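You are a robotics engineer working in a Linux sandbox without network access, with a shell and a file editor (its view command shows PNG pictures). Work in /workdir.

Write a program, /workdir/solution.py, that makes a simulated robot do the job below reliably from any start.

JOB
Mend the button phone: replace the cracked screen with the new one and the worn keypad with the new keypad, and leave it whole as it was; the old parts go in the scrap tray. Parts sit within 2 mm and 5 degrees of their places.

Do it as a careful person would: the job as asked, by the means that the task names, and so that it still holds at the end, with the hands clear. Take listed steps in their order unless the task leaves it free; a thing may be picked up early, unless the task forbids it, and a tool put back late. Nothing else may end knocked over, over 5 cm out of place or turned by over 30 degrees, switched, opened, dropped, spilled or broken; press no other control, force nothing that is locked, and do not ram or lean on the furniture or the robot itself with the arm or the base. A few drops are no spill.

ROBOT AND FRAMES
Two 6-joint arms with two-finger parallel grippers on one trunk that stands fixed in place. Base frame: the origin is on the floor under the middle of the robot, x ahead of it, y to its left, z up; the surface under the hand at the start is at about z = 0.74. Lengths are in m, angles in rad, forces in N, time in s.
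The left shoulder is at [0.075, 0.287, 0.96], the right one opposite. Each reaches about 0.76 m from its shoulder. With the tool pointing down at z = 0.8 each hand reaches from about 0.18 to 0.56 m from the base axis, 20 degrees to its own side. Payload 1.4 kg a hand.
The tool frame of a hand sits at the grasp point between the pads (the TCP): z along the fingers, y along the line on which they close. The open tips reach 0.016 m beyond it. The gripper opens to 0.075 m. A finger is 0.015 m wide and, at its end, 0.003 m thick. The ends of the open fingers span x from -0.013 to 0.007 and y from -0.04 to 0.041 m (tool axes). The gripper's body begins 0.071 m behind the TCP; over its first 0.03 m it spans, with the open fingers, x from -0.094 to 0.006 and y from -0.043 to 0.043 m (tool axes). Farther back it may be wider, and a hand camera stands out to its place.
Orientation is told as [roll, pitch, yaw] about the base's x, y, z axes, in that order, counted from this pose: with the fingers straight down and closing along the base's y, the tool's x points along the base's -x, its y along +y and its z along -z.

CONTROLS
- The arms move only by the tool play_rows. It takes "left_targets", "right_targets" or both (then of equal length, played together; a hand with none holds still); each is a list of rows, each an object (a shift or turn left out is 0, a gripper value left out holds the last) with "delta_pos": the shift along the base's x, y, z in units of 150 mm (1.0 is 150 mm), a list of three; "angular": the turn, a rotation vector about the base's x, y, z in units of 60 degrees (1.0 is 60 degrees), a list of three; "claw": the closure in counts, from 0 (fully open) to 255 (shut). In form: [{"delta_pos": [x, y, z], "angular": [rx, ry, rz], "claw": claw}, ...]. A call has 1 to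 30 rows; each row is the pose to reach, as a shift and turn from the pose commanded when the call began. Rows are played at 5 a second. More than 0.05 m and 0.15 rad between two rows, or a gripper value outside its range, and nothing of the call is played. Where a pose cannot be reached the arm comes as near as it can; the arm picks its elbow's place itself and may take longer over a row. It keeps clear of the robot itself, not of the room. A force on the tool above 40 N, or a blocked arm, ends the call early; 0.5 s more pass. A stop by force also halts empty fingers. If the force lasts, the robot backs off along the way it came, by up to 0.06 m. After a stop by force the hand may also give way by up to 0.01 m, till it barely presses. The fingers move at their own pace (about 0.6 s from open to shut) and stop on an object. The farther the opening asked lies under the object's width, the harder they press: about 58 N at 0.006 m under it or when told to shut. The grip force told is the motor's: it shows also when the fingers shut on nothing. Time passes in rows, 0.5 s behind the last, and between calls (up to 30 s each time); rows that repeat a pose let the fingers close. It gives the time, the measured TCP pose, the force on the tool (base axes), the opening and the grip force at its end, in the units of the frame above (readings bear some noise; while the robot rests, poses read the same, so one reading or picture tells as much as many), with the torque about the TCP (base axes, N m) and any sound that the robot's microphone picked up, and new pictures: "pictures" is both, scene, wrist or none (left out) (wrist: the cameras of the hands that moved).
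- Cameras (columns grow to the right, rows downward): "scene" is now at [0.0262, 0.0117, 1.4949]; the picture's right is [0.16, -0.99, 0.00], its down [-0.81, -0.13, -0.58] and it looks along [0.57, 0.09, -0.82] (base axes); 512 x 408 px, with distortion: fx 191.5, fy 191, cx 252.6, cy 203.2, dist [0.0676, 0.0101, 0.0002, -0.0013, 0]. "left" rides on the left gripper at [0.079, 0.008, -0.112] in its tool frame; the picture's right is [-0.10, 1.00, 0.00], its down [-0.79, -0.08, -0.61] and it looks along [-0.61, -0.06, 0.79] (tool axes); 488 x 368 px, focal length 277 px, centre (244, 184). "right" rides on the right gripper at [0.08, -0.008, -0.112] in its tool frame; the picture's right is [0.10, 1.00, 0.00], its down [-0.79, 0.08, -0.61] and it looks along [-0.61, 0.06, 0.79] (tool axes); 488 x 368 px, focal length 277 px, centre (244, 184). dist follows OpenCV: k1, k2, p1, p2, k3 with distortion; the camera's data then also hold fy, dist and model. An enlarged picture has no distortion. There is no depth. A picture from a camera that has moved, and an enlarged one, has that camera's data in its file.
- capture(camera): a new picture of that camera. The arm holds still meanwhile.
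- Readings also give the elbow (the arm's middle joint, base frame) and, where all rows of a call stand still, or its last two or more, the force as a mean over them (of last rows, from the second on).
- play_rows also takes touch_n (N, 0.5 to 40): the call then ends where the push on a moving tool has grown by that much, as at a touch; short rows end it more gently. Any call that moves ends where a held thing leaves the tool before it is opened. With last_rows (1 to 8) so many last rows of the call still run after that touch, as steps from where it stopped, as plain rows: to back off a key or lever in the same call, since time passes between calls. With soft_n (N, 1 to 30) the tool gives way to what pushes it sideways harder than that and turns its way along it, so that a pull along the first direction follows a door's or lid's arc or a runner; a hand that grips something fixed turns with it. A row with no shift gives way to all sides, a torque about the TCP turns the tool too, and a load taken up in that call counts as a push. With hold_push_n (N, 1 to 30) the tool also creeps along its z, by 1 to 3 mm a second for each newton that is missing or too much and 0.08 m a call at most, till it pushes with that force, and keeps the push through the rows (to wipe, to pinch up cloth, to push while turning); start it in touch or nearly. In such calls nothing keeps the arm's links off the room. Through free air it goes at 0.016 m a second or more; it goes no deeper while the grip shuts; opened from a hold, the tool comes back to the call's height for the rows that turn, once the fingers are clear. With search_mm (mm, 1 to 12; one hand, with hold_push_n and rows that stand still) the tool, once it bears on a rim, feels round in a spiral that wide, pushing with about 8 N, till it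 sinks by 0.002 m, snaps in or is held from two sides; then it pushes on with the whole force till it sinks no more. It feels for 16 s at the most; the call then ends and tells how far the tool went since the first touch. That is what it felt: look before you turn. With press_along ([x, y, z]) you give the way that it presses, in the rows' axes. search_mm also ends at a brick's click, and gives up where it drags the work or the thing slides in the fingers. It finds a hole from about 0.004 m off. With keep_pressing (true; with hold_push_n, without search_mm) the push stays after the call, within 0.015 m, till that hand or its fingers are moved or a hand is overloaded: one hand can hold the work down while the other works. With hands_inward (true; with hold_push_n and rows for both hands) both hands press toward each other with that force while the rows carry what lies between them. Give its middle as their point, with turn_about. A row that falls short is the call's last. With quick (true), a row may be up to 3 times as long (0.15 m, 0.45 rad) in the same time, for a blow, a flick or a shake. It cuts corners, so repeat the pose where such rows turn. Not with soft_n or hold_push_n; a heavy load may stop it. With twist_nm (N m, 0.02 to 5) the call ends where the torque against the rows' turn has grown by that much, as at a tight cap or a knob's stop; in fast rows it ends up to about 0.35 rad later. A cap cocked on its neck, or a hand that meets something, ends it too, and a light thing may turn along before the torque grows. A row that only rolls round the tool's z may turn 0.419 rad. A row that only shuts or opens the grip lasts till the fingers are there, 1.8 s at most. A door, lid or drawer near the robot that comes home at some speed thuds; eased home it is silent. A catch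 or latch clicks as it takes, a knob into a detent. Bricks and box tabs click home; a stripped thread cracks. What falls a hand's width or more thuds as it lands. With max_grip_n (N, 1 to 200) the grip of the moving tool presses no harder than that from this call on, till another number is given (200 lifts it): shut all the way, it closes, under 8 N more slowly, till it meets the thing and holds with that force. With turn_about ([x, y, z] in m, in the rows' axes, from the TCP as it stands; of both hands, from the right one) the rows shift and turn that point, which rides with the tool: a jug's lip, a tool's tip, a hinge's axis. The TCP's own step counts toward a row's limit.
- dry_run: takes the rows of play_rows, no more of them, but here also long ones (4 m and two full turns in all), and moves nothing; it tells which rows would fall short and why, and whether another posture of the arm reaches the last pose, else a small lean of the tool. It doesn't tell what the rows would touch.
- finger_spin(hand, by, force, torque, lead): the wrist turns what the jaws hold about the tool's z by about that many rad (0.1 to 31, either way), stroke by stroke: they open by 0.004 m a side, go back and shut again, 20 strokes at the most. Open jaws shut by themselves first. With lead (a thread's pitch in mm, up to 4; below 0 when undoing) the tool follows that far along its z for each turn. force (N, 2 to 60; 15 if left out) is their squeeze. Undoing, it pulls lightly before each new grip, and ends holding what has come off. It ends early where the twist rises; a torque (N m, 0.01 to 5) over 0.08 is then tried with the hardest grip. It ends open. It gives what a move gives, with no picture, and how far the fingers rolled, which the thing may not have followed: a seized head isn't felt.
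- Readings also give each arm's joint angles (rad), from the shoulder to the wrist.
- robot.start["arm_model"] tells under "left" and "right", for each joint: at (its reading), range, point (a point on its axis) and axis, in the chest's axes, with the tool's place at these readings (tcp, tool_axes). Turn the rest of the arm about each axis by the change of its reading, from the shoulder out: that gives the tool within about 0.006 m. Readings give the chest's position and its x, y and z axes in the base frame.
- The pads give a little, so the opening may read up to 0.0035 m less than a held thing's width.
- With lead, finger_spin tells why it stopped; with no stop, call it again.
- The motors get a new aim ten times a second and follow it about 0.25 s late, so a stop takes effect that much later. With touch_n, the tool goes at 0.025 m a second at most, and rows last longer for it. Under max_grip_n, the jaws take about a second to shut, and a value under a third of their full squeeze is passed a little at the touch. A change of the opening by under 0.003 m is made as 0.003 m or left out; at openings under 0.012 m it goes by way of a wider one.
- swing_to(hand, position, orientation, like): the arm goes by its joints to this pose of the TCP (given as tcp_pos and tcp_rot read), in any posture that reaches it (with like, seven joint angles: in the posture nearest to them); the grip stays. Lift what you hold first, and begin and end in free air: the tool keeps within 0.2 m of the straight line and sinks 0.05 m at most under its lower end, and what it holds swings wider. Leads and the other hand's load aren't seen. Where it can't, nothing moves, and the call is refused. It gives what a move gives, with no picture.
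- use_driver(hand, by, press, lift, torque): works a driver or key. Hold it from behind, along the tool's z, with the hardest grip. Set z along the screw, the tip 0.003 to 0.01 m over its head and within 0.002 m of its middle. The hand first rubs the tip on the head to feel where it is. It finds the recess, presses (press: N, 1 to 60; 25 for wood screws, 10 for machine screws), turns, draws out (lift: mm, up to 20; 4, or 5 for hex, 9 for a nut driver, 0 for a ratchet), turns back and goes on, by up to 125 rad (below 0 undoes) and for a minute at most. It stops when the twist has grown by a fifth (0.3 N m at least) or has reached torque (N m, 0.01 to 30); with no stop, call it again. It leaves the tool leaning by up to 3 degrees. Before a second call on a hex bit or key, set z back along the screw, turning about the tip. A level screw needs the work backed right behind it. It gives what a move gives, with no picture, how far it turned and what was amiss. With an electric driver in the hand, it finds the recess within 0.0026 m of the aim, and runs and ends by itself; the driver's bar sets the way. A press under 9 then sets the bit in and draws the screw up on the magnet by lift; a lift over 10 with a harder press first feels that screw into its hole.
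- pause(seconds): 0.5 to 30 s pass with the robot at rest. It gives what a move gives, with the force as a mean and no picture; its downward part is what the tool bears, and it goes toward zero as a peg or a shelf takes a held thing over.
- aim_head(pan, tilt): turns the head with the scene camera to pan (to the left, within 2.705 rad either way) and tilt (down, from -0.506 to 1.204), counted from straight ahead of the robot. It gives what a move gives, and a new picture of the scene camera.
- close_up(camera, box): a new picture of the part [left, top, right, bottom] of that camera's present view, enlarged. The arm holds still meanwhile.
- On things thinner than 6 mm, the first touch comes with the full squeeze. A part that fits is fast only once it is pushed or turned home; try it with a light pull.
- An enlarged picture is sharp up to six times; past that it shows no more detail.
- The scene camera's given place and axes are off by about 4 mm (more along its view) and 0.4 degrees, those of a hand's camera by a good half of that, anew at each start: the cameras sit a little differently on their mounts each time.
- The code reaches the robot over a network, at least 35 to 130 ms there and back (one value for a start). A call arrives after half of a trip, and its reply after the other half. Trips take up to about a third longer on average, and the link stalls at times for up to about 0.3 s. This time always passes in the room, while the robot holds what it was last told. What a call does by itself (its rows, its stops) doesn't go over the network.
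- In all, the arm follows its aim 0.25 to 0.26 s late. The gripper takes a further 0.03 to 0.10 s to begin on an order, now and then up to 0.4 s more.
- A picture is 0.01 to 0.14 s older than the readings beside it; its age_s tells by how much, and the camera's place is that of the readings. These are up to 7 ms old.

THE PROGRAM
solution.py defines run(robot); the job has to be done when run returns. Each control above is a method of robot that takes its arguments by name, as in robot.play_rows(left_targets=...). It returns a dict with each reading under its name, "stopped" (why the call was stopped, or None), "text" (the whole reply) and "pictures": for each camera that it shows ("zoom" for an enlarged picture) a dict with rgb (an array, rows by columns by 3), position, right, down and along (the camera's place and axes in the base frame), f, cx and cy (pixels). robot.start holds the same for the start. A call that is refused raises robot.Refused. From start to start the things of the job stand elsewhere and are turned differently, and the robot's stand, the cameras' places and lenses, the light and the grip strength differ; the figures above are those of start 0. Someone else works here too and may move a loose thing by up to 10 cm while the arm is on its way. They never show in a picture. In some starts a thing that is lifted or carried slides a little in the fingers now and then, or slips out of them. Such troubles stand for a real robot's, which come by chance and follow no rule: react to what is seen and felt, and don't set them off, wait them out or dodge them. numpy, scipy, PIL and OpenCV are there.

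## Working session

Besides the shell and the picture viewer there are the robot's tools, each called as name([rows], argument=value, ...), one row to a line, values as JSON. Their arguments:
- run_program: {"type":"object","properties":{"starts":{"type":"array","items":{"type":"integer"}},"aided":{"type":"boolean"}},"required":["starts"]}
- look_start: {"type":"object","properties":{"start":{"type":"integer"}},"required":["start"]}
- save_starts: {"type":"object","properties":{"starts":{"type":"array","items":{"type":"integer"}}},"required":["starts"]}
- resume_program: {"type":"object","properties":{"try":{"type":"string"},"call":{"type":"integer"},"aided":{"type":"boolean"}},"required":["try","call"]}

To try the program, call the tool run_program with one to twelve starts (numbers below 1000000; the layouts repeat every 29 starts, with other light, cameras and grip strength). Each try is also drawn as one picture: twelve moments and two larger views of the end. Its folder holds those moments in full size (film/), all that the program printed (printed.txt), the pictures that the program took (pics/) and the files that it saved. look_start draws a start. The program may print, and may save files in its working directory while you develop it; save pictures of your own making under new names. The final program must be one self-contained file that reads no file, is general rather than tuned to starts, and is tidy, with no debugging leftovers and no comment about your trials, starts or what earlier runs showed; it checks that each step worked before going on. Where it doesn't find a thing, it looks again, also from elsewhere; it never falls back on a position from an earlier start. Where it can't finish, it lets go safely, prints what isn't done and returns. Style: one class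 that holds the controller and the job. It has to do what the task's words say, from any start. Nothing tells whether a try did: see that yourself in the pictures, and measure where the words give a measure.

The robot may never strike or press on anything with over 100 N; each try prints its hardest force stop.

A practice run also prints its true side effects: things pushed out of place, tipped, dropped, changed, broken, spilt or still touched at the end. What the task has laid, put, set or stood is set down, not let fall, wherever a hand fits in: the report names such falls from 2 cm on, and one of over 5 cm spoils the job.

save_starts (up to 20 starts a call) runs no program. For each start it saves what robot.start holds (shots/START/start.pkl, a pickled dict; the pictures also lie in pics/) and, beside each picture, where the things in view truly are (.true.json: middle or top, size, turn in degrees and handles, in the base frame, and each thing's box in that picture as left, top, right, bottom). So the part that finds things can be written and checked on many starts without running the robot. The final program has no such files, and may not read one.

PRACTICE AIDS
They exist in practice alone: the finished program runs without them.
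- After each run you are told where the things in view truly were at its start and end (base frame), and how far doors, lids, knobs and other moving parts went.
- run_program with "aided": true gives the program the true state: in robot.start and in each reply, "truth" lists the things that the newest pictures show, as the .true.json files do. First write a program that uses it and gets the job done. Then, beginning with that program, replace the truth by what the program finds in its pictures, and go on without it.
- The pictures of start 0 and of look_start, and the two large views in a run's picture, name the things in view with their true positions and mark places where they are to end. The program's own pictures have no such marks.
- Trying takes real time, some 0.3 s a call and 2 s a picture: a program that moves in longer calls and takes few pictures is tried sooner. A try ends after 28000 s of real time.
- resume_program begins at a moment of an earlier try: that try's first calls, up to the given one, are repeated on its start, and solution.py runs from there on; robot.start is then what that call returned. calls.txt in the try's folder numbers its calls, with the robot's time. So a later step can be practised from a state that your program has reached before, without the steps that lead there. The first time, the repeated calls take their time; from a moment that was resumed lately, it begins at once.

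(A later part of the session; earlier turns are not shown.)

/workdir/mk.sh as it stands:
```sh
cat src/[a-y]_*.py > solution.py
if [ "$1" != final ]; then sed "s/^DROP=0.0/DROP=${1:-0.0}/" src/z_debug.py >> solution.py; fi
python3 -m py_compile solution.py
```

```bash
cd /workdir && sed -n 268,520p src/f_job.py
```

```text
                placed, score = fit(view, *self.scene(view, thing, place), stiffness, reaches)
                place = view.camera @ placed
            score += likeness - 2 * max(hue_miss(view, *self.scene(view, thing, place)) - 0.3, 0)
            if score > best[0] and all(length((place - other)[:2, 3]) > 14 for other in taken):
                best = score, place if loose else standing(place)
        return best

    def spot(self, view, thing, centre, span, yaws=None):
        """Looks for a thing within span of centre, a part also leaning or face down; notes its pose if it is there."""
        if yaws is None:
            yaws = np.radians(np.arange(-180, 180, 10 if thing.long < 100 else 6))
        ways = product((0, 1), (LEVEL, TILTS)) if thing.seat is not None and max(span) < 200 else [(0, LEVEL)]
        best, found = thing.likely, (thing.face, thing.pose)
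        for thing.face, tilts in ways:
            score, place = self.best_match(view, thing, centre, span, yaws, tilts)
            if score > (max(best, 1.45) if thing.face else best):
                best, found = score, (thing.face, place)
            if best > CERTAIN:
                break
        thing.face, thing.pose = found
        return best > thing.likely

    def spot_again(self, view, thing):
        """Looks for a thing about where it was, a part also turned by quarters."""
        if thing.pose is None:
            return False
        turns = np.add.outer([0] if thing.seat is None else [0, 90, 180, 270], np.arange(-12, 13, 4)).ravel()
        return self.spot(view, thing, thing.pose[:3, 3], (24, 24), yaw_of(thing.pose) + np.radians(turns))

    def search(self, *needed):
        """Finds everything that is loose anew. What is needed and not seen by the head, the hands look for."""
        view, lost = self.overview(), []
        for group in ([self.tray, self.mat], [part for part in self.parts if not part.fitted]):
            gone = [thing for thing in group if not (self.spot_again(view, thing) or self.spot_in_tray(view, thing))]
            lost += [thing.name for thing in gone if not self.spot_anywhere(view, thing)]
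        for thing in needed:
            if thing.name in lost:
                self.search_by_hand(thing)

    def spot_in_tray(self, view, thing):
        """Looks for an old part in the tray by its colour, however it lies there."""
        if self.tray.pose is None or (thing is not self.old_screen and thing is not self.old_keypad):
            return False
        floor = apply(self.tray.pose @ pose(z=8), footprint(self.tray, -8, 40))
        red, blue = sample(hues_against_bench(view.rgb), project(view, apply(inverse(view.camera), floor))[None])[0].T
        shows = (red < 0.9) & ((blue < -0.4) if thing is self.old_keypad else (red > 0.12) & (blue > -0.15))
        if shows.mean() < (0.03 if self.in_tray(thing) else 0.09):
            return False
        thing.pose = pose(*np.median(floor[shows], axis=0)[:2], TABLE + 4)
        return True

    def spot_anywhere(self, view, thing):
        near = thing.pose is not None and self.spot(view, thing, np.r_[thing.pose[:2, 3], TABLE], (130, 130))
        return near or self.spot(view, thing, AREA_CENTRE, AREA_SPAN)

    def search_by_hand(self, thing):
        places = [pose(*AREA_CENTRE + (x, y, 0)) for y in (0, -220, 220) for x in (-80, 80)]
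        if thing.pose is not None:
            places.insert(0, pose(*thing.pose[:2, 3], TABLE))
        for place in places:
            hand = self.hands_by_distance(place)[0]
            goal = self.vantage(hand, place, 90)
            if goal is not None:
                self.travel(hand, goal, width=75)
                if self.spot(self.look(hand, place, footprint(thing, 110)), thing, place[:3, 3], (115, 115)):
                    return
        raise RuntimeError(f"the {thing.name} was not found")

    def sight(self, view, thing, shift, turn, least=0.5, either_way=False):
        """The pose of a thing in a picture, where it is known within about shift and turn, or but for a half turn."""
        yaws, good = ((0, np.pi), 1.0) if either_way else ((0,), 0.72)
        placed, score = max((track(view, *self.scene(view, thing, thing.pose @ pose(yaw=yaw)), shift, turn, good)
                             for yaw in yaws), key=lambda found: found[1])
        if score < least:
            raise RuntimeError(f"the {thing.name} is not where it was")
        return view.camera @ placed

    def register(self, hand, view, shift=2.0, turn=0.015):
        """Corrects the hand's pose by the phone, which stands fixed."""
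        correction = self.phone.pose @ inverse(self.sight(view, self.phone, shift, turn))
        view.camera = correction @ view.camera
        hand.fix = difference(view.camera @ hand.mount, self.read(hand))
        if hand.load:
            hand.load.pose = self.tool(hand) @ hand.held

    def measure_load(self, hand, view, either_way=False):
        hand.load.pose = self.sight(view, hand.load, 2.5, 0.05, either_way=either_way)
        hand.held = inverse(self.tool(hand)) @ hand.load.pose

    def calibrate(self, hand):
        """Finds, once, how the camera sits on the hand from the fingertips, and where the hand is from the phone."""
        for x, y in ((-30, 0), (-60, 25), (-60, -25)):
            goal = None if hand.calibrated else self.vantage(hand, self.phone.pose @ pose(x, y), 80)
            if goal is None:
                continue
            self.travel(hand, goal, width=75)
            mount, pieces = hand.mount, finger_pieces(self.width(hand))
            corners = apply(inverse(self.tool(hand)) @ self.phone.pose, footprint(self.phone, 5))
            view = self.look(hand, self.tool(hand), np.vstack([corners] + pieces[:2]))
            for reach in (20, 12, 6, 3, 2):
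                edges = finger_edges(view, mount, self.width(hand))
                mount, agree = adjust(view, edges, mount, hand.mount, firmness(2.5, 0.005), reach)
            if agree.mean() > 0.5:
                hand.mount, view.camera = mount, self.tool(hand) @ inverse(mount)
                view.fingers = [apply(mount, piece) for piece in pieces]
                self.register(hand, view, 10, 0.05)
                hand.calibrated = True
        if not hand.calibrated:
            raise RuntimeError(f"the {hand.name} camera does not show its fingertips")

    # ------------------------------------------------------------ planning

    def clearance(self, points, part=None):
        """How far each point lies above the bench and what is known to be on it, leaving out a part."""
        gaps = points[..., 2] - TABLE
        for thing in self.others(part):
            x, y, z = np.moveaxis(apply(inverse(thing.pose), points), -1, 0)
            tops = np.full(z.shape, -np.inf)
            for solid in self.model_of(thing) + ([TRAY_FLOOR] if thing is self.tray else []):
                tops[(np.abs(x - solid.x) < solid.long / 2) & (np.abs(y - solid.y) < solid.wide / 2)] = solid.top
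            gaps = np.minimum(gaps, z - tops)
        return gaps

    def bend(self, hand, tool):
        """The elbow's angle with the hand at this pose; 0 where the hand's body is not free or a joint has no room."""
        body = apply(tool, HAND_BODY)
        if np.any((body[:, 0] < TRUNK_FRONT) & (body[:, 2] < TRUNK_TOP)) or self.clearance(body, hand.load).min() < 4:
            return 0.0
        joints = solve_joints(hand.chain, tool)
        if joints is None or np.any(np.abs(joints - hand.chain.limits.T) < JOINT_ROOM):
            return 0.0
        return joints[2]

    def reaches(self, hand, tool):
        """Whether the hand gets to this pose and to the air above it."""
        return self.bend(hand, tool) > 0 and self.bend(hand, moved(tool, (0, 0, TABLE + 100 - tool[2, 3]))) > 0

    def hands_by_distance(self, place):
        return sorted(self.hands, key=lambda hand: length(hand.chain.points[0] - place[:3, 3]))

    def vantage(self, hand, place, height):
        """A pose from which the hand looks down on a place, or None."""
        goals = (place @ grip_pose(lean, height) for lean in np.arange(0.15, 0.78, 0.06))
        return next((goal for goal in goals if self.reaches(hand, goal)), None)

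    def bench_place(self, hand, part, grip):
        """Where a part in this grip can be laid on bare bench, turned as nearly like the phone as may be, or None."""
        for yaw in (0, 0.6, -0.6, 1.2, -1.2, 1.8, -1.8):
            place = part.spare @ pose(yaw=yaw)
            if self.reaches(hand, place @ grip):
                return place
        return None

    def tray_place(self, hand, part, grip):
        """Where a part in this grip can be laid in the tray, or None."""
        spot = apply(self.tray.pose, self.tray_spot)
        x, y, _ = spot - hand.chain.points[0]
        place = pose(*spot, np.arctan2(y, x) - yaw_of(grip))
        return place if self.reaches(hand, place @ grip) else None

    def seat_place(self, hand, part, grip):
        """The part's seat, if it can be put in there in this grip, in good view and with a steady arm, else None."""
        place = self.phone.pose @ part.seat
        height = apply(grip, [(TIP_CORNER, 0, 0), (-TIP_CORNER, 0, 0)])[:, 2].min()
        square = grip[1, 1] > 0.98 and grip[2, 2] < -0.78 and abs(grip[0, 3]) < 16 and -1 < height < part.high - 1.2
        return place if square and not part.face and self.bend(hand, place @ grip) > 0.9 else None

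    def free_tray_spot(self, part):
        """The end of the tray for a part: away from the other old part, else from the robot, and within reach."""
        other = self.old_keypad if part is self.old_screen else self.old_screen
        away = apply(inverse(self.tray.pose), other.pose[:3, 3] * self.in_tray(other))[0]
        for x in np.copysign(34, away) * np.array([-1, 0, 1]):
            if any(self.vantage(hand, pose(*apply(self.tray.pose, (x, 0, 4))), 0) is not None for hand in self.hands):
                return x, 0, 4
        raise RuntimeError("the scrap tray is out of reach")

    def free_spot(self, part):
        """A pose on bare bench, on the robot's side of the phone, with room for a part and the fingers."""
        view = self.bench
        taken = np.linalg.norm(hues_against_bench(view.rgb), axis=-1) > 0.22
        taken = cv2.morphologyEx(taken.astype(np.uint8), cv2.MORPH_OPEN, np.ones((3, 3)))
        for thing, margin, value in [(part, 12, 0)] + [(other, 0, 1) for other in self.others(part)]:
            fill(taken, project(view, apply(inverse(view.camera) @ thing.pose, footprint(thing, margin))), value)
        rows, columns = np.nonzero(cv2.dilate(taken, np.ones((96, max(int(part.long) + 30, 90)))) == 0)
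        if not len(rows):
            raise RuntimeError("there is no room on the bench")
        spots = (np.c_[columns, rows] - view.centre) * (1, -1) + view.camera[:2, 3]
        wish = apply(self.phone.pose, (-135, 90 if part is self.shell else 0, 0))[:2]
        costs = np.linalg.norm(spots - wish, axis=1) + 2 * np.maximum(TRUNK_FRONT + 145 - spots[:, 0], 0)
        return pose(*spots[costs.argmin()], TABLE, yaw_of(self.phone.pose))

    def grips_on(self, part):
        """The grips on a part, the best first: plain ones with room for the fingers and a free view for the camera."""
        grips, low = [], 1.8 if part is self.shell else 1.2
        for quarter, lean, along, higher, slack in product(range(4), np.arange(-0.3, 0.8, 0.06), (0, 1, -1), (0, 1),
                                                           (18, 10, 5)):
            size, extent = (part.long, part.wide) if quarter % 2 else (part.wide, part.long)
            if size + slack < 75:
                tool = (pose(yaw=quarter * np.pi / 2) @ pose(along * (0.4 * extent - 9))
                        @ grip_pose(lean, low + higher * (part.high - 2.6 - low)))
                cost = (abs(lean - 0.18) + 3 * max(lean - 0.54, 0) + 0.5 * (quarter > 0) + 0.8 * abs(along)
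                        + 0.4 * higher + 4 / slack)
                grips.append(SimpleNamespace(tool=tool, size=size, opening=size + slack, quarter=quarter,
                                             posture=(quarter, lean, along), cost=cost))
        sweeps = np.array([apply(part.pose @ grip.tool, finger_sweep(grip.size, grip.opening)) for grip in grips])
        corners = footprint(part) + (0, 0, part.high)
        sights = np.array([np.linspace(corners, apply(grip.tool, EYE), 30)[1:10] for grip in grips])
        hidden = self.clearance(apply(part.pose, sights), part).min(axis=(1, 2)) < 0
        for grip, gap, blind in zip(grips, self.clearance(sweeps, part).min(axis=1), hidden):
            grip.cost += 1.5 * max(-gap, 0) + 1.5 * blind + 2 * part.missed.count(grip.quarter)
        return sorted(grips, key=lambda grip: grip.cost)

    def choose_grip(self, part, destination):
        """The best hand and grip for a part. It should also reach the destination, and with the elbow well bent."""
        best, choice, tried = np.inf, None, set()
        for grip in self.grips_on(part):
            if grip.cost >= best or grip.posture in tried:
                continue
            tried.add(grip.posture)
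            for hand in self.hands_by_distance(part.pose):
                if self.reaches(hand, part.pose @ grip.tool):
                    place = destination(hand, part, grip.tool)
                    bend = min(self.bend(hand, end @ grip.tool) for end in (part.pose, place) if end is not None)
                    cost = grip.cost + 3 * (place is None) + max(1.2 - bend, 0)
                    if cost < best:
                        best, choice = cost, (hand, grip)
        if choice is None:
            raise RuntimeError(f"the {part.name} is out of reach")
        return choice

    def meeting(self, giver, taker):
        """Where in the air a load that is held face down can change hands: its upright pose and the taker's grip."""
        part, grips = giver.load, []
        given = inverse(giver.held @ part.flip)
        for quarter, along, lean in product(range(4), (0, 0.33, -0.33), (0, 0.3)):
            size, extent = (part.long, part.wide) if quarter % 2 else (part.wide, part.long)
            grip = pose(yaw=quarter * np.pi / 2) @ pose(along * extent) @ grip_pose(lean, -1.5)
            crosswise = abs(grip[:3, 1] @ given[:3, 1]) < 0.5
            if size < 60 and (along == 0 if crosswise else length((grip - given)[:2, 3]) > 30):
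                if self.bench_place(taker, part, grip) is not None:
                    grips.append(grip)
        best, choice = 0.2, None
        for y, yaw in product((0, 60, 120), np.arange(24) * np.pi / 12):
            place = pose(450, giver.side * y, TABLE + 200, roll=giver.side * np.pi / 2) @ pose(yaw=yaw)
            first = joint_room(giver.chain, place @ given)
            for grip in grips if first > best else []:
                room = min(first, joint_room(taker.chain, place @ grip),
                           joint_room(taker.chain, place @ pose(z=40) @ grip))
                if room > best:
                    best, choice = room, (place, grip)
        if choice is None:
            raise RuntimeError(f"the {part.name} cannot be turned over in this grip")
        return choice
```

```bash
cd /workdir && cat src/a_head.py src/b_model.py src/c_geom.py src/e_kin.py src/z_debug.py
```

```text
"""Mends the button phone: shell off, old parts into the scrap tray, new screen and keypad in, shell on.

Lengths are in mm, angles in rad, forces in N; poses are 4 x 4 matrices. A thing's frame lies in the middle of its
underside, with x toward the phone's screen end. A hand's frame is the tool frame, moved out to the fingertips.
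"""
from itertools import product
from types import SimpleNamespace

import cv2
import numpy as np
from scipy.spatial.transform import Rotation


# ---------------------------------------------------------------- how things look

CORNERS = np.array([(1, -1), (1, 1), (-1, 1), (-1, -1)])
BENCH, FINGER, TRAY_RED, WALL_SHADE = (105, 135, 103), (40, 40, 38), (165, 61, 50), 0.7
FINGER_SECTIONS = [(-0.5, -5.5, 6, 0, 2.8), (-30.5, -33, 6, 0, 7), (-74.5, -75, 6, 0, 27)]
TABLE, BOARD = 740.0, 26.0


def block(x, y, long, wide, radius, foot, top, colour, step=2.0, clear=False):
    """An upright prism on a rounded rectangle. Its edges are sampled every step mm, or not at all for 0.

    A clear block is a window or, without edges, a patch where anything may lie."""
    return SimpleNamespace(**locals())


def keypad_model(base, key, colours):
    return ([block(0, 0, 49.85, 40.65, 1.4, 0, 5.17, base)]
            + [block(15.76, 11.8 * j, 12.25, 11.05, 2, 5.17, 8.5, colours[j + 1]) for j in (-1, 0, 1)]
            + [block(6 - 8.1 * i, 11.8 * j, 7.35, 11.05, 2, 5.17, 8.5, key) for i in range(4) for j in (-1, 0, 1)])


def plain_model(long, wide, radius, foot, top, colour, step):
    """A thing of one colour, which is known by its outline against a strip of bench."""
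    return [block(0, 0, 1.16 * long, 1.18 * wide, radius, 0, 0, BENCH, 0),
            block(0, 0, long, wide, radius, foot, top, colour, step)]


def shifted(model, x, y, z):
    return [block(**{**vars(b), "x": b.x + x, "y": b.y + y, "foot": b.foot + z, "top": b.top + z}) for b in model]


BRACKETS = [(x, inward, side) for x, inward in ((-52.1, 1), (0.1, -1), (1.9, 1), (50.1, -1)) for side in (-1, 1)]
HOLDER = ([block(0, 0, 175.2, 83.4, 4.7, 0, 5.8, (58, 56, 57), 3)]
          + [block(81 * i, 35 * j, 7.1, 7.1, 3.55, 6.5, 6.5, (190, 188, 180), 1.5) for i, j in CORNERS]
          + [block(65.55, 0, 12.5, 33.7, 1, 23.7, 23.7, (120, 122, 125)),
             block(0, 0, 118, 50, 7.5, 20, BOARD, (45, 44, 44), 0),
             block(-65.55, 0, 12.5, 33.7, 1, 23.7, 23.7, (120, 122, 125)),
             block(-82, 0, 16, 12, 1, 21, 21, (150, 115, 40), 0),
             block(0, 0, 108, 44, 3.2, BOARD, BOARD, (45, 115, 70))]
          + [block(8.6 * i - 44.38, 11.8 * j, 4.82, 4.82, 2.41, BOARD, BOARD, (205, 165, 65), 2.5)
             for i in range(5) for j in (-1, 0, 1)]
          + [block(*chip, 0, BOARD, BOARD, (50, 48, 46))
             for chip in ((8, 0, 3, 20), (30, 8, 12, 12), (24, -9, 8, 6), (36, -9, 6, 8))]
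          + [block(x + 1.8 * i, 21.6 * j, 4.8, 1.2, 0, BOARD, 28.3, (30, 30, 30), 0) for x, i, j in BRACKETS]
          + [block(x, 19.8 * j, 1.2, 4.8, 0, BOARD, 28.3, (30, 30, 30), 0) for x, _, j in BRACKETS])
SHELL = [block(0, 0, 117.85, 49.9, 7.1, 0, 7, (48, 85, 145)),
         block(-26, 0, 45.4, 36.3, 0, 7.64, 7.64, (90, 90, 60), clear=True),
         block(26.47, 0, 39.9, 36.4, 0, 7.64, 7.64, (70, 75, 60), clear=True),
         block(51.8, 0, 1.6, 12, 0.8, 7.64, 7.64, (30, 30, 30))]
SCREEN = [block(0, 0, 45.6, 40.55, 1, 0, 5.37, (195, 190, 180), 1.5),
          block(0, 0, 42.85, 37.85, 0, 5.37, 5.37, (48, 54, 54), 1),
          block(-19.27, 0, 4.3, 37.85, 0, 5.37, 5.37, (190, 125, 40), 1)]
NEW_KEYPAD = keypad_model((135, 135, 132), (200, 198, 190), [(180, 52, 45), (58, 58, 60), (45, 135, 65)])
WORN_KEYPAD = keypad_model((115, 92, 56), (162, 132, 74), [(150, 90, 62), (115, 92, 62), (110, 110, 58)])
SHELL_BACK = [block(0, 0, 117.85, 49.9, 7.1, 0.64, 7.64, (48, 85, 145))] + shifted(SHELL[1:3], 0, 0, -7)
SCREEN_BACK = plain_model(45.6, 40.55, 1, 0, 5.37, (195, 190, 180), 1.5)
NEW_KEYPAD_BACK = plain_model(49.85, 40.65, 1.4, 3.3, 8.5, (160, 160, 156), 1.5)
WORN_KEYPAD_BACK = plain_model(49.85, 40.65, 1.4, 3.3, 8.5, (150, 125, 70), 1.5)
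TRAY = plain_model(150, 110, 10, 0, 24, TRAY_RED, 4)
TRAY_FLOOR = block(0, 0, 140, 100, 7, 4, 4, TRAY_RED)
MAT = (plain_model(160, 80, 9, 0, 3, (185, 175, 160), 4)
       + [block(42 * i, 0, 66, 52, 2, 3, 3, (185, 175, 160), 0, clear=True) for i in (-1, 1)]
       + [block(42 * i, 0, 32, 28, 2, 3, 13, (170, 160, 145), 0, clear=True) for i in (-1, 1)])


# ---------------------------------------------------------------- poses

def pose(x=0.0, y=0.0, z=0.0, yaw=0.0, pitch=0.0, roll=0.0):
    matrix = np.eye(4)
    matrix[:3, :3] = Rotation.from_euler("xyz", [roll, pitch, yaw]).as_matrix()
    matrix[:3, 3] = x, y, z
    return matrix


def inverse(matrix):
    return np.linalg.inv(matrix)


def apply(matrix, points):
    return np.asarray(points, float) @ matrix[:3, :3].T + matrix[:3, 3]


def moved(matrix, shift=(0, 0, 0), turn=(0, 0, 0)):
    """The pose shifted, and turned about its own origin, in the outer frame's axes."""
    result = matrix.copy()
    result[:3, :3] = Rotation.from_rotvec(turn).as_matrix() @ matrix[:3, :3]
    result[:3, 3] += shift
    return result


def difference(goal, now):
    """The shift and the rotation vector that take one pose to the other."""
    turn = Rotation.from_matrix(goal[:3, :3] @ now[:3, :3].T).as_rotvec()
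    return np.r_[goal[:3, 3] - now[:3, 3], turn]


def straight_path(start, end, step):
    """Poses from start (left out) to end, at most step mm and 0.12 rad apart."""
    change = difference(end, start)
    count = int(max(length(change[:3]) / step, length(change[3:]) / 0.12)) + 1
    return [moved(start, *np.split(change * (k + 1) / count, 2)) for k in range(count)]


def yaw_of(matrix):
    return float(np.arctan2(-matrix[0, 1], matrix[1, 1]))


def standing(matrix):
    return pose(*matrix[:2, 3], TABLE, yaw_of(matrix))


def length(vector):
    return float(np.linalg.norm(vector))


# ---------------------------------------------------------------- arm kinematics

DOWN = np.diag([-1.0, 1, -1, 1])
TIPS = pose(z=16.5)
TIP_CORNER = 6.2
EYE = (79, 0, -128)
HAND_BODY = np.array([(x, side * y, z) for side in (-1, 1) for x, y, z in (
    (57, 28, -106), (101, 28, -112), (101, 28, -150), (0, 70, -110), (6, 43, -87), (-94, 43, -87))])
TRUNK_FRONT, TRUNK_TOP = 180, 852
JOINT_STIFFNESS = np.array([80, 80, 80, 10, 10, 10]) * 1000.0
JOINT_ROOM = np.array([0.15, 0.15, 0.55, 0.1, 0.15, 0.15])
JOINT_LAG = np.array([2.5, 10, 3, 1, 2.5, 2.5]) / 1000


def make_chain(reading, hand):
    """The six joints of an arm in the base frame, from the robot's own arm model."""
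    model = reading["arm_model"][hand]
    chest, tool = np.eye(4), np.eye(4)
    chest[:3, :3] = Rotation.from_matrix(np.transpose(reading["chest axes"])).as_matrix()
    chest[:3, 3] = 1000 * np.array(reading["chest position"])
    tool[:3, :3] = Rotation.from_matrix(np.transpose(model["tool_axes"])).as_matrix()
    tool[:3, 3] = 1000 * np.array(model["tcp"])
    used = np.linalg.norm(model["axis"], axis=1) > 0.5
    axes = np.array(model["axis"])[used] @ chest[:3, :3].T
    return SimpleNamespace(at=np.array(model["at"])[used], limits=np.array(model["range"])[used],
                           tool=chest @ tool @ TIPS, points=apply(chest, 1000 * np.array(model["point"])[used]),
                           axes=axes / np.linalg.norm(axes, axis=1, keepdims=True))


def forward(chain, joints):
    """The tool's pose and its Jacobian at these joint angles."""
    frame, points, axes = np.eye(4), [], []
    turns = Rotation.from_rotvec(chain.axes * (joints - chain.at)[:, None]).as_matrix()
    for point, axis, turn in zip(chain.points, chain.axes, turns):
        points.append(apply(frame, point))
        axes.append(frame[:3, :3] @ axis)
        link = np.eye(4)
        link[:3, :3], link[:3, 3] = turn, point - turn @ point
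        frame = frame @ link
    tool = frame @ chain.tool
    return tool, np.c_[np.cross(axes, tool[:3, 3] - np.array(points)), axes].T


def solve_joints(chain, tool, near=None):
    """Joint angles, near any given ones, that reach the tool's pose, or None."""
    joints = chain.limits.mean(axis=1) if near is None else near
    weights, least = np.array([1, 1, 1, 200, 200, 200]), np.inf
    for _ in range(40):
        now, jacobian = forward(chain, joints)
        miss, jacobian = weights * difference(tool, now), weights[:, None] * jacobian
        if length(miss) < 0.005:
            return joints
        if length(miss) > 0.99 * least:
            break
        step = np.linalg.solve(jacobian.T @ jacobian + (1 + miss @ miss) * np.eye(6), jacobian.T @ miss)
        joints, least = np.clip(joints + step, *chain.limits.T), length(miss)
    return None


def joint_room(chain, tool):
    """How far all joints are from their limits with the tool at this pose."""
    joints = solve_joints(chain, tool)
    return 0.0 if joints is None else np.abs(joints - chain.limits.T).min()


def grip_pose(lean, height):
    """A hand that leans forward over the middle of a part, with its lowest point at this height."""
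    return pose(10 * abs(lean) - 7, 0, height + 11.5 * max(-lean, 0), pitch=-lean) @ DOWN @ pose(-TIP_CORNER)


def finger_sweep(size, opening):
    """Points in the hand's frame on the room that the fingers need to shut from an opening to a size."""
    tips = product((-5.5, 0, 6), np.linspace(size / 2 + 1, opening / 2 + 3.5, 5), [0])
    flanks = [(x, opening / 2 + y, z) for back, y, z in ((-15, 5, -10), (-33, 7.5, -30)) for x in (back, 6)]
    return np.array([(x, side * y, z) for x, y, z in list(tips) + flanks for side in (-1, 1)])

# ======== debug
import pickle, traceback, inspect, time
np.set_printoptions(precision=1,suppress=True,linewidth=200,floatmode='fixed')
DROP=0.0
def dd(a,b):
    d=difference(a,b); d[3:]=np.degrees(d[3:]); return d
LOG=[]; OUT=[]; TR=[]; RNG=np.random.default_rng()
def say(*a): OUT.append(' '.join(str(x) for x in a))
class Counted:
    def __init__(s,r): s._r=r; s.n=0; s.T={}
    def __getattr__(s,k):
        a=getattr(s._r,k)
        if k in('start','Refused'): return a
        def f(**kw):
            s.n+=1; r=a(**kw)
            for t in r.get('truth') or []: s.T[t['name']]=t
            extra=[l for l in r['text'].split('\n') if l and 'of its own' not in l and not l.startswith(('left','right','chest','head ','t:','picture','truth','stopped'))]
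            if extra or r.get('stopped'): say('  !!',s.n,k,r.get('stopped'),extra)
            return r
        return f
_track=track
def track(view,scene,index,*a):
    p,sc=_track(view,scene,index,*a); sc2=list(scene); sc2[index]=(scene[index][0],p); view.fits.append((sc2,index,sc,scene[index][1])); return p,sc
_adjust=adjust
def adjust(*a):
    global AG
    r=_adjust(*a)
    if len(a[1].points) and not hasattr(a[1],'owners'): AG=r[1].mean()
    return r
class Debug(PhoneMender):
    dropped=()
    def zoom(s,*a):
        v=super().zoom(*a); v.n=s.robot.n; v.fits=[]; v.truth=dict(s.robot.T); v.state={t.name:(t.pose,t.face,t.fitted) for t in s.things}; LOG.append(v); return v
    def sight(s,view,thing,shift,turn,**k):
        try: p=super().sight(view,thing,shift,turn,**k)
        except RuntimeError: say('  sight FAIL',view.n,thing.name,'%.2f'%view.fits[-1][2]); raise
        say('  sight',view.n,thing.name,'%.2f'%view.fits[-1][2],dd(p,thing.pose)); return p
    def best_match(s,*a):
        b=super().best_match(*a); s.sc.append(round(b[0],2)); return b
    def spot(s,view,thing,*a,**k):
        old=thing.pose; s.sc=[]; r=super().spot(view,thing,*a,**k); say('  spot',getattr(view,'n','o%d'%s.robot.n),thing.name,r,s.sc,dd(thing.pose,np.eye(4) if old is None else old) if r else '','FACE DOWN' if thing.face else '')
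        if r and hasattr(view,'fits'): view.fits.append((*s.scene(view,thing,thing.pose),0,None))
        return r
    def settle(s,h,g,*a):
        n=s.robot.n; e=dd(s.tool(h),g); super().settle(h,g,*a); say('  settle',e,s.robot.n-n,dd(s.tool(h),g))
    def follow(s,h,*a):
        try: super().follow(h,*a)
        finally:
            q=s.joints_for(h,s.read(h)); c=solve_joints(h.chain,h.command,q); TR.append(' '.join(str(x) for x in (s.robot.n,h.name[0],inspect.currentframe().f_back.f_back.f_code.co_name,s.tool(h)[:3,3],'lag',None if c is None else np.round(1000*(c-q)).astype(int),s.reading[h.name+'_wrist_force'],'w%.1f'%s.width(h),s.reading[h.name+'_finger_force'])))
    def press(s,h,f,**k):
        T=s.tool(h); super().press(h,f,**k); say('  press',f,s.reading[h.name+'_wrist_force'],dd(s.tool(h),T))
    def misfit(s,p):
        r=super().misfit(p); t=s.robot.T.get(p.name,{}); say(' MISFIT',s.robot.n,inspect.currentframe().f_back.f_code.co_name,p.name,np.array(r),np.round(dd(inverse(s.phone.pose)@p.pose,p.seat),2).tolist(),t.get('centre'),t.get('tilt')); return r
    def choose_grip(s,p,*a):
        t=time.process_time(); h,g=super().choose_grip(p,*a); say('GRIP',s.robot.n,p.name,dd(p.pose,np.eye(4)),h.name,np.round(g.posture,2).tolist(),'z %.1f open %.0f cost %.1f %.0fs'%(g.tool[2,3],g.opening-g.size,g.cost,time.process_time()-t)); return h,g
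    def calibrate(s,h):
        if h.calibrated: return
        M=h.mount; super().calibrate(h); say(' calib',h.name,'%.2f'%AG,dd(h.mount,M),dd(s.tool(h),s.read(h)))
    def pick(s,p,*a):
        h=super().pick(p,*a); say(' picked',s.robot.n,'w %.1f'%s.width(h),'corner',apply(inverse(h.held),[6.2,0,0]),dd(inverse(h.held)@DOWN,np.eye(4))[3:]); return h
    def carry(s,h,dest,height):
        p=h.load; place=dest(h,p,inverse(h.held)); key=(p.name,dest.__name__)
        if place is not None and key not in s.dropped and (p is s.shell or dest!=s.bench_place):
            s.dropped+=(key,)
            if RNG.random()<DROP:
                s.rise(h); a=s.tool(h); b=place@inverse(h.held); b[2,3]=a[2,3]; u=RNG.uniform(0,0.9); d=difference(b,a)*u
                s.move(h,moved(a,d[:3],d[3:])); say('PRINT drop %.2f'%u); h.load=None; s.play(h,[h.command]*2,width=75); h.load=p
                s.play(h,[moved(h.command,(0,0,20))]*2); s.play(h,[h.command]*5,width=0)
        super().carry(h,dest,height)
    def meeting(s,g,t):
        t0=time.process_time(); p,grip=super().meeting(g,t); say('MEETING',s.robot.n,g.name,p[:3,3],grip[:3,3],grip[:3,1],np.round(solve_joints(g.chain,p@inverse(g.held@g.load.flip)),2).tolist(),np.round(solve_joints(t.chain,p@grip),2).tolist(),'%.0fs'%(time.process_time()-t0)); say('PRINT turn'); return p,grip
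    skip=None
    def attempt(s,step,*parts):
        if s.skip is not None:
            s.skip-=1
            if s.skip>=0: return True
            s.skip=None; s.search()
            if STOP: super().attempt(step,*parts); return False
        return super().attempt(step,*parts)
RESUME=STOP=None
def resumed(R):
    import base64,zlib
    start,state,step=pickle.loads(zlib.decompress(base64.b64decode(RESUME))); now=R.start; R.start=start
    m=Debug(R); m.reading={**start,**now}; m.skip=step
    for h in m.hands: h.command=m.read(h)
    for t in m.things: t.pose,t.face,t.fitted=state[t.name]; t.installed=t.fitted and t.name.startswith("new")
    for h in m.hands:
        for _ in range(2):
            try: m.swing(h,moved(h.command,(0,0,5))); m.play(h,[h.command]*3,width=75); break
            except RuntimeError: pass
    return m
def run(robot):
    import builtins
    global print
    def print(*a): say('PRINT',R.n,*a)
    R=Counted(robot)
    try: (resumed(R) if RESUME else Debug(R)).mend()
    except Exception: say('CRASH',traceback.format_exc()[-500:])
    for v in LOG: v.rgb=None
    pickle.dump(LOG,open('log.pkl','wb')); open('trace.txt','w').write('\n'.join(TR)+'\n'); open('log.txt','w').write('\n'.join(OUT)+'\n')
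    builtins.print('; '.join(l[6:].replace('Mishap: ','') for l in OUT if l.startswith(('CRASH','PRINT'))))
```

```bash
cd /workdir && cat src/d_vision.py; cat ov.py rs.py res.py ed.py
```

```text
# ---------------------------------------------------------------- pictures

def make_view(picture):
    """A picture with its lens and the pose that the robot gives for its camera."""
    camera = np.eye(4)
    axes = np.column_stack([picture["right"], picture["down"], picture["along"]])
    camera[:3, :3] = Rotation.from_matrix(axes).as_matrix()
    camera[:3, 3] = 1000 * np.asarray(picture["position"])
    return SimpleNamespace(rgb=np.asarray(picture["rgb"], np.float32), camera=camera, f=picture["f"],
                           centre=np.array([picture["cx"], picture["cy"]]) - 0.5, fingers=[])


def project(view, points):
    """Pixels of points given in the camera's frame."""
    return view.f * points[..., :2] / np.maximum(points[..., 2:], 5.0) + view.centre


def sample(image, pixels, mode=cv2.INTER_LINEAR):
    return cv2.remap(image, pixels.astype(np.float32), None, mode, borderMode=cv2.BORDER_REPLICATE)


def stitched(views, centre, span):
    """Joins pictures taken from one point into a view straight down on this part of the bench, 1 mm a pixel."""
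    eye = views[0].camera[:3, 3]
    x, y = np.meshgrid(np.arange(-span[0], span[0]), np.arange(span[1], -span[1], -1))
    ground = np.stack([x, y, 0 * x], -1) + centre
    rgb = np.zeros(ground.shape, np.float32)
    for view in views:
        pixels = project(view, apply(inverse(view.camera), ground))
        inside = np.all((pixels >= 0) & (pixels < view.rgb.shape[1::-1]), axis=-1)
        rgb[inside] = sample(view.rgb, pixels, cv2.INTER_CUBIC)[inside].clip(0, 255)
    return SimpleNamespace(rgb=rgb, camera=pose(*eye, roll=np.pi), f=eye[2] - centre[2], fingers=[],
                           centre=(eye - ground[0, 0])[:2] * (1, -1))


def outline(block, step):
    """Points round a block's rounded rectangle, and the outward normals there."""
    half = np.array([block.long, block.wide]) / 2 - block.radius
    points, normals = [], []
    for k, (start, end) in enumerate(zip(CORNERS, np.roll(CORNERS, -1, 0))):
        count = int(np.ceil(length((end - start) * half) / step))
        for share in (np.arange(count) + 0.5) / max(count, 1):
            points.append((start + share * (end - start)) * half)
            normals.append(k * np.pi / 2)
        count = int(np.ceil(2 * block.radius / step)) if block.radius >= 1 else 0
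        for share in (np.arange(count) + 0.5) / max(count, 1):
            points.append(end * half)
            normals.append((k + share) * np.pi / 2)
    normals = np.c_[np.cos(normals), np.sin(normals)]
    return np.array(points) + block.radius * normals + (block.x, block.y), normals


def polygon(block, z):
    half = np.array([block.long, block.wide]) / 2 - block.radius
    angles = (np.arange(4)[:, None] + np.linspace(0, 1, 7)) * np.pi / 2
    arcs = block.radius * np.stack([np.cos(angles), np.sin(angles)], -1)
    flat = (np.roll(CORNERS, -1, 0)[:, None] * half + arcs).reshape(-1, 2) + (block.x, block.y)
    return np.c_[flat, np.full(len(flat), z)]


def fill(image, pixels, value):
    hull = cv2.convexHull(np.round(16 * np.clip(pixels, -8000, 8000)).astype(np.int32))
    cv2.fillConvexPoly(image, hull, value, shift=4)


def paint(view, scene, index):
    """Draws the (model, pose in the camera) pairs from the lowest up, as a map of face numbers.

    Gives the map, the faces' colours, and the number of each model's first face. A block has two faces, wall
    and top; face 0 is the bench and face 1 the fingers. The indexed model shows through windows above it."""
    faces = np.zeros(view.rgb.shape[:2], np.float32)
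    colours, firsts = [BENCH, FINGER], []
    for number, (model, placed) in enumerate(scene):
        firsts.append(len(colours))
        below = faces.copy()
        for block in model:
            top = project(view, apply(placed, polygon(block, block.top)))
            if block.foot < block.top:
                foot = project(view, apply(placed, polygon(block, block.foot)))
                fill(faces, np.vstack([top, foot]), len(colours))
            fill(faces, top, len(colours) + 1)
            if block.clear and number > index:
                faces = np.where(faces == len(colours) + 1, below, faces)
            colours += [np.multiply(block.colour, WALL_SHADE), block.colour]
    hidden = np.zeros(faces.shape, np.uint8)
    for piece in view.fingers:
        fill(hidden, project(view, piece), 1)
    faces[cv2.dilate(hidden, np.ones((9, 9), np.uint8)) > 0] = 1
    return faces, np.array(colours, float), firsts


def visible_edges(view, scene, index):
    """The edge points of one model of the scene that the camera should see.

    Gives the points, their outward normals in the picture and the change of colour along those normals.
    The edges of the blue shell and strongly coloured outlines are told by their hue alone."""
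    model, placed = scene[index]
    faces, colours, firsts = paint(view, scene, index)
    points, tangents, owners = [], [], []
    for k, block in enumerate(model):
        if block.step:
            flat, normals = outline(block, block.step)
            for side, z in enumerate((block.foot, block.top)):
                if side or block.foot < block.top:
                    points.append(np.c_[flat, np.full(len(flat), z)])
                    tangents.append(np.c_[-normals[:, 1], normals[:, 0], np.zeros(len(flat))])
                    owners.append(np.full(len(flat), firsts[index] + 2 * k + side))
    points, tangents, owners = np.vstack(points), np.vstack(tangents), np.concatenate(owners)
    pixels = project(view, apply(placed, points))
    along = project(view, apply(placed, points + 0.1 * tangents)) - pixels
    normals = np.c_[-along[:, 1], along[:, 0]] / (np.linalg.norm(along, axis=1, keepdims=True) + 1e-9)
    inner, outer = sample(faces, np.stack([pixels - 1.5 * normals, pixels + 1.5 * normals]),
                          cv2.INTER_NEAREST).astype(int)
    change = colours[outer] - colours[inner]
    blue = colours[:, 2] > 2 * colours[:, 0]
    by_hue = blue[inner] | blue[outer] | ((outer == 0) & (change.std(axis=1) > 18))
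    change -= (by_hue * change.mean(axis=1))[:, None]
    contrast = np.linalg.norm(change, axis=1)
    keep = (inner == owners) & (outer != 1) & (outer // 2 != owners // 2) & (contrast > 25)
    keep &= np.all((pixels > 4) & (pixels < np.array(faces.shape[::-1]) - 5), axis=1)
    return SimpleNamespace(points=points[keep], normals=normals[keep], change=change[keep] / contrast[keep, None],
                           owners=owners[keep] - firsts[index])


def match_edges(view, edges, placed, reach):
    """Looks along each normal, up to reach pixels, for the expected change of colour."""
    pixels = project(view, apply(placed, edges.points))
    offsets = np.arange(-reach - 1.5, reach + 1.6, 0.5)
    smooth = cv2.GaussianBlur(view.rgb, (0, 0), 0.7 if reach < 8 else 1.2)
    profiles = sample(smooth, pixels[:, None] + offsets[:, None] * edges.normals[:, None], cv2.INTER_CUBIC)
    levels = np.einsum("nkc,nc->nk", profiles, edges.change)
    slopes = levels[:, 4:] - levels[:, :-4]
    middle, before, after = slopes[:, 1:-1], slopes[:, :-2], slopes[:, 2:]
    offsets = offsets[3:-3]
    strength = middle / (profiles[:, 3:-3].mean(axis=2) + 25)
    peaks = (middle >= before) & (middle >= after) & (strength > 0.07)
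    merit = np.where(peaks, np.sqrt(np.abs(strength)) * np.exp(-0.5 * (offsets / reach) ** 2), 0)
    best = np.arange(len(pixels)), merit.argmax(axis=1)
    bend = np.minimum(before[best] - 2 * middle[best] + after[best], -1e-6)
    found = offsets[best[1]] + 0.25 * np.clip((before[best] - after[best]) / bend, -1, 1)
    return pixels + found[:, None] * edges.normals, merit[best] > 0


def adjust(view, edges, placed, prior, stiffness, reach):
    """Robust least squares of a pose on the matched edges, held toward a prior pose.

    Gives the pose and which edge points agree with it."""
    targets, valid = match_edges(view, edges, placed, reach)
    for scale in np.geomspace(max(reach, 2), max(reach / 4, 1.2), 6):
        points = apply(placed, edges.points)
        misses = np.sum((targets - project(view, points)) * edges.normals, axis=1)
        weights = valid * np.clip(1 - (misses / scale) ** 2, 0, 1) ** 2 / (1 + reach / 4) ** 2
        depth = points[:, 2:]
        slope = view.f / depth * np.c_[edges.normals, -np.sum(edges.normals * points[:, :2] / depth, axis=1)]
        jacobian = np.c_[slope, np.cross(points - placed[:3, 3], slope)]
        step = np.linalg.solve(jacobian.T @ (weights[:, None] * jacobian) + stiffness,
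                               jacobian.T @ (weights * misses) + stiffness @ difference(prior, placed))
        placed = moved(placed, step[:3], step[3:])
    return placed, valid & (np.abs(misses) < 1.2)


def firmness(shift, turn, axes=np.eye(3)):
    """The weight matrix of a prior with these spreads (mm, rad) along and about the given axes."""
    weights = np.zeros((6, 6))
    weights[:3, :3] = axes @ np.diag(np.ones(3) / np.square(shift)) @ axes.T
    weights[3:, 3:] = axes @ np.diag(np.ones(3) / np.square(turn)) @ axes.T
    return weights


def fit(view, scene, index, stiffness, reaches=(10, 5, 3, 2)):
    """Fits one model of the scene to the picture; gives its pose and the share of its edges that were found."""
    scene = list(scene)
    model, prior = scene[index]
    placed, score = prior, 0.0
    for reach in reaches:
        edges = visible_edges(view, scene, index)
        if len(edges.points) < 25:
            return prior, 0.0
        placed, agree = adjust(view, edges, placed, prior, stiffness, reach)
        scene[index], score = (model, placed), float(agree.mean())
    return placed, score


def candidates(view, model, centre, span, turns, count, grain):
    """Likely poses of a model, turned in one of these ways, within span of centre, with their likeness.

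    Its top is matched in a view from above with grain mm a pixel."""
    top = max(block.top for block in model)
    shapes = [polygon(block, 0) for block in model]
    radius = int(np.linalg.norm(np.vstack(shapes), axis=1).max() / grain) + 4
    axes = [c + grain * np.arange(-int(s / grain) - radius, int(s / grain) + radius + 1) for c, s in zip(centre, span)]
    x, y = np.meshgrid(*axes)
    ground = np.stack([x, y, np.full(x.shape, centre[2] + top)], -1)
    ray = centre - view.camera[:3, 3]
    smooth = cv2.GaussianBlur(view.rgb, (0, 0), max(0.4 * grain * view.f / length(ray), 0.3))
    above = shade_free(sample(smooth, project(view, apply(inverse(view.camera), ground))))
    scores = []
    for turn in turns:
        pattern = np.full((2 * radius + 1, 2 * radius + 1, 3), BENCH, np.float32)
        mask = np.zeros(pattern.shape[:2], np.uint8)
        for block, shape in zip(model, shapes):
            corners = apply(turn, shape)
            corners = (corners - corners[:, 2:] * ray / ray[2])[:, :2] / grain + radius
            fill(pattern, corners, block.colour)
            fill(mask, corners, int(block.step > 0 or not block.clear))
        scores.append(cv2.matchTemplate(above, shade_free(pattern), cv2.TM_CCOEFF_NORMED, mask=mask))
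    scores = np.nan_to_num(np.array(scores), nan=-1, posinf=-1, neginf=-1)
    headings, normals = np.array(turns)[:, :3, 0], np.array(turns)[:, :3, 2]
    found = []
    for _ in range(count):
        k, row, column = np.unravel_index(scores.argmax(), scores.shape)
        middle = pose(axes[0][column + radius], axes[1][row + radius], centre[2] + top)
        found.append((middle @ turns[k] @ pose(z=-top), float(scores.max())))
        alike = (headings @ headings[k] > 0.8) & (normals @ normals[k] > 0.99)
        scores[alike, max(row - 4, 0):row + 5, max(column - 4, 0):column + 5] = -1
    return found


def shade_free(rgb):
    """Brightness and two hues on a log scale, with the hues stressed, so that shadows count for little."""
    red, green, blue = cv2.split(np.log(cv2.GaussianBlur(rgb, (0, 0), 0.8) + 20))
    return cv2.merge([(red + green + blue) / 3, 1.5 * (red - green), 1.5 * (blue - (red + green) / 2)])


def hue_miss(view, scene, index):
    """How far the hue in the picture is from that of one model of the scene, over the model's top faces."""
    faces, colours, firsts = paint(view, scene, index)
    tops = np.isin(faces, [firsts[index] + 2 * k + 1 for k, solid in enumerate(scene[index][0])
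                           if solid.step and not solid.clear])
    if not tops.any():
        return np.inf
    seen, expected = (shade_free(np.float32([[rgb.mean(axis=0)]])) for rgb in (view.rgb[tops], colours[faces[tops].astype(int)]))
    return length((seen - expected)[..., 1:])


def hues_against_bench(rgb):
    """How much redder and bluer each pixel is than the bench, which fills most of the picture."""
    hues = shade_free(rgb)[..., 1:]
    return hues - np.median(hues[rgb.any(axis=-1)], axis=0)


def finger_pieces(width):
    """The fingers at this opening as convex pieces in the tool's frame, the two tips first."""
    pieces = []
    for pair in zip(FINGER_SECTIONS, FINGER_SECTIONS[1:]):
        for side in (1, -1):
            pieces.append(np.array([(x, side * (width / 2 + y), z) for z, back, front, inner, outer in pair
                                    for x in (back, front) for y in (inner, outer)]))
    return pieces


def finger_edges(view, tool, width):
    """Points on the outline of the fingertips, as seen with the tool at this pose in the camera."""
    points, normals = [], []
    for piece in finger_pieces(width)[:2]:
        pixels = project(view, apply(tool, piece))
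        hull = cv2.convexHull(pixels.astype(np.float32), returnPoints=False).ravel()
        for a, b in zip(hull, np.roll(hull, -1)):
            if max(piece[a, 2], piece[b, 2]) == piece[:, 2].max():
                along = (pixels[b] - pixels[a]) / length(pixels[b] - pixels[a])
                for share in np.linspace(0.2, 0.8, 12):
                    points.append(piece[a] + share * (piece[b] - piece[a]))
                    normals.append((along[1], -along[0]))
    change = np.subtract(BENCH, FINGER) / length(np.subtract(BENCH, FINGER))
    return SimpleNamespace(points=np.array(points), normals=np.array(normals), change=np.tile(change, (len(points), 1)))


def slide_search(view, scene, index, reach):
    """Slides a model across the picture, up to reach pixels, to where its edges answer best."""
    placed = scene[index][1]
    edges = visible_edges(view, scene, index)
    if len(edges.points) < 25:
        return placed, 0.0
    some = slice(None, None, len(edges.points) // 300 + 1)
    pixels, normals = project(view, apply(placed, edges.points[some]))[:, None], edges.normals[some, None]
    steps = np.arange(-reach, reach + 1, 2.0)
    shifts = np.stack(np.meshgrid(steps, steps), -1).reshape(-1, 2)
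    smooth = cv2.GaussianBlur(view.rgb, (0, 0), 1.2)
    inner, outer = sample(smooth, pixels + shifts - 2 * normals), sample(smooth, pixels + shifts + 2 * normals)
    answers = np.einsum("nkc,nc->nk", outer - inner, edges.change[some]) / ((outer + inner)[..., 1] / 2 + 25)
    answers = np.tanh(np.maximum(answers, -0.05) / 0.5).mean(axis=0)
    shift = shifts[answers.argmax()] * np.median(apply(placed, edges.points)[:, 2]) / view.f
    return moved(placed, (*shift, 0)), float(answers.max())


def track(view, scene, index, shift, turn, good):
    """Fits a model that may lie off its pose by about shift (mm) and turn (rad), searching wider until it is good."""
    model, prior = scene[index]
    stiffness = firmness(shift, turn)
    reach = int(np.clip(2 * shift * view.f / prior[2, 3], 8, 44))

    def scene_with(placed):
        return scene[:index] + [(model, placed)] + scene[index + 1:]

    def refined(placed):
        return fit(view, scene_with(placed), index, stiffness, (6, 4, 3, 2))

    best = refined(slide_search(view, scene, index, reach)[0])
    if best[1] < good:
        ray = prior[:3, 3] / length(prior[:3, 3])
        guesses = [moved(prior, 1.5 * shift * depth * ray) @ pose(yaw=turn * yaw, pitch=1.2 * turn * pitch)
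                   for depth in (-1, 0, 1) for yaw in (-1, 0, 1) for pitch in (-1, 0, 1)]
        slid = sorted((slide_search(view, scene_with(guess), index, reach) for guess in guesses), key=lambda s: -s[1])
        best = max([best, refined(prior)] + [refined(placed) for placed, _ in slid[:3]], key=lambda f: f[1])
    return best
from lib import *
# ov.py run cols scale n1 n2 ... : overlays of logged fits
def views(run):
    L=pickle.load(open(f'runs/{run}/log.pkl','rb'))
    for v,f in zip(L,sorted(glob.glob(f'runs/{run}/pics/*_zoom.png'),key=lambda f:int(os.path.basename(f).split('_')[0]))): v.rgb=cv2.imread(f)[...,::-1].astype(np.float32)
    return {v.n:v for v in L}
if __name__=='__main__':
    V=views(sys.argv[1]); fs=[]
    for n in sys.argv[4:]:
        v=V[int(n)]; im=cv2.resize(v.rgb.astype('u1')[...,::-1],None,fx=2,fy=2,interpolation=cv2.INTER_CUBIC); base=im.copy()
        for sc,i,s,_ in v.fits:
            o=overlay(v,sc,i); m=(o!=base).any(2); im[m]=o[m]
        cv2.imwrite(f'v/{n}.png',im); fs.append(f'v/{n}.png')
    os.system(f'python3 mont.py v/m.png {sys.argv[2]} {sys.argv[3]} '+' '.join(fs))
# rs.py run call step : debug build that resumes with the logged state
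from lib import *
import base64,zlib
run,call,step=sys.argv[1],int(sys.argv[2]),int(sys.argv[3])
L=pickle.load(open(f'runs/{run}/log.pkl','rb')); v=[v for v in L if v.n<=call][-1]
st=pickle.load(open('shots/%s/start.pkl'%run.split('start')[1],'rb'))
for p in st['pictures'].values(): p['rgb']=np.zeros(np.shape(p['rgb']),'u1')
if hasattr(v,'state'): state=v.state
else:
    T=v.truth; P=lambda n,z=None: pose(T[n]['centre'][0]*1000,T[n]['centre'][1]*1000,z or TABLE+45,np.radians(T[n]['yaw']+90))
    state={n:(P(n),0,False) for n in('cracked screen','worn keypad','new screen','new keypad','front shell')}
    state['scrap tray']=(None,0,False); state['parts mat']=(None,0,False); state['phone']=(truth(int(run.split('start')[1]))['front shell']@pose(z=-26),0,False)
os.system('bash mk.sh'); open('solution.py','a').write('\nRESUME=%r\n'%base64.b64encode(zlib.compress(pickle.dumps((st,state,step)))))
if len(sys.argv)>4: open('solution.py','a').write('STOP=1\n')
import sys,glob,os
for r in sorted(glob.glob('runs/%s_*'%sys.argv[1]),key=lambda r:int(r.split('start')[1])):
    if os.path.exists(r+'/log.txt'):
        L=open(r+'/log.txt').read().split('\n')
        print(r[5:],'inserts',[sum('insert '+n in l for l in L) for n in('new screen','new keypad','front shell')],'searches',sum('spot o' in l and 'scrap tray' in l for l in L))
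import re
def sub(f,a,b):
    f='/workdir/src/'+f; s=open(f).read(); assert s.count(a)==1,(f,a,s.count(a)); open(f,'w').write(s.replace(a,b))
def swap(f,name,new):
    f='/workdir/src/'+f; s=open(f).read(); indent=re.search(r'^( *)def %s\('%name,s,re.M).group(1)
    m=re.search(r'^%sdef %s\(.*?(?=\n\n+(?:%s)?(?:def |# -----|class )|\Z)'%(indent,name,indent),s,re.S|re.M)
    open(f,'w').write(s[:m.start()]+new.strip('\n')+(s[m.end():] or '\n'))
```

```bash
cd /workdir && bash mk.sh final && cp solution.py solution_v3_final.py && python3 ov.py 030_start19 2 0.6 92 212 214 221 && awk '$1>=207 && $1<=226' runs/030_start19/trace.txt; grep -n "^22[0-3]" runs/030_start19/calls.txt | cut -c1-400
```

```text
208 l turn_over [268.3 403.6 958.2] lag [ 1 -5  1  0 -3 -3] [0.4, 0.2, 0.0] w75.0 0.0
209 r move [ 564.5 -142.3  858.9] lag [  0 -13 -17  11  -1   0] [-0.2, 0.6, -2.2] w45.1 15.8
210 r turn_over [ 455.5 -126.4  933.0] lag [ -3 -10   8 -17  -9   9] [0.9, -0.3, -0.5] w45.1 16.5
211 l turn_over [454.6 -91.7 939.4] lag [ -4  16   2  -2 -12   4] [0.4, -1.7, 1.0] w75.0 0.0
213 l move [ 462.1 -110.1  931.3] lag [  5  15 -13   7   5   6] [-1.3, 0.4, -0.1] w75.0 0.1
215 l move [ 466.3 -125.4  929.7] lag [ 5 10 -7 14 11  3] [-1.1, 0.7, 0.3] w75.0 0.0
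216 l shut [ 465.9 -125.7  927.4] lag [ 4  9 -8  4  6 -4] [-1.9, 0.9, 1.1] w40.5 17.3
217 l shut [ 465.9 -125.8  927.4] lag [ 4  8 -6  5  8 -5] [-0.3, 1.7, -0.4] w40.5 17.7
218 r draw_back [ 435.0 -166.0  941.3] lag [ -4 -10   5   4  -6  -7] [1.1, 0.3, 0.8] w75.0 0.0
219 r park [ 268.5 -407.0  954.6] lag [ -3  -8 -10  -3   0  -5] [0.0, -0.9, 0.0] w75.0 0.2
220 l park [269.7 401.5 960.2] lag [-7 -5  9 -6 -2 -7] [0.1, 0.1, 0.4] w40.5 17.1
222 l move [443.2  62.5 784.6] lag [0 0 0 0 0 0] [-1.3, 0.8, -0.5] w10.1 0.1
223 l move [442.5  63.0 828.2] lag [ -1 -13  -7   3  -2   4] [-0.3, -0.6, -1.0] w0.0 30.7
224 l park [271.5 404.9 957.7] lag [ -2 -10   6   9  -4   6] [1.2, 0.3, 0.5] w0.0 31.7
220:220 292.0 s play_rows
221:221 292.9 s play_rows
222:222 293.9 s play_rows
223:223 294.9 s play_rows
```

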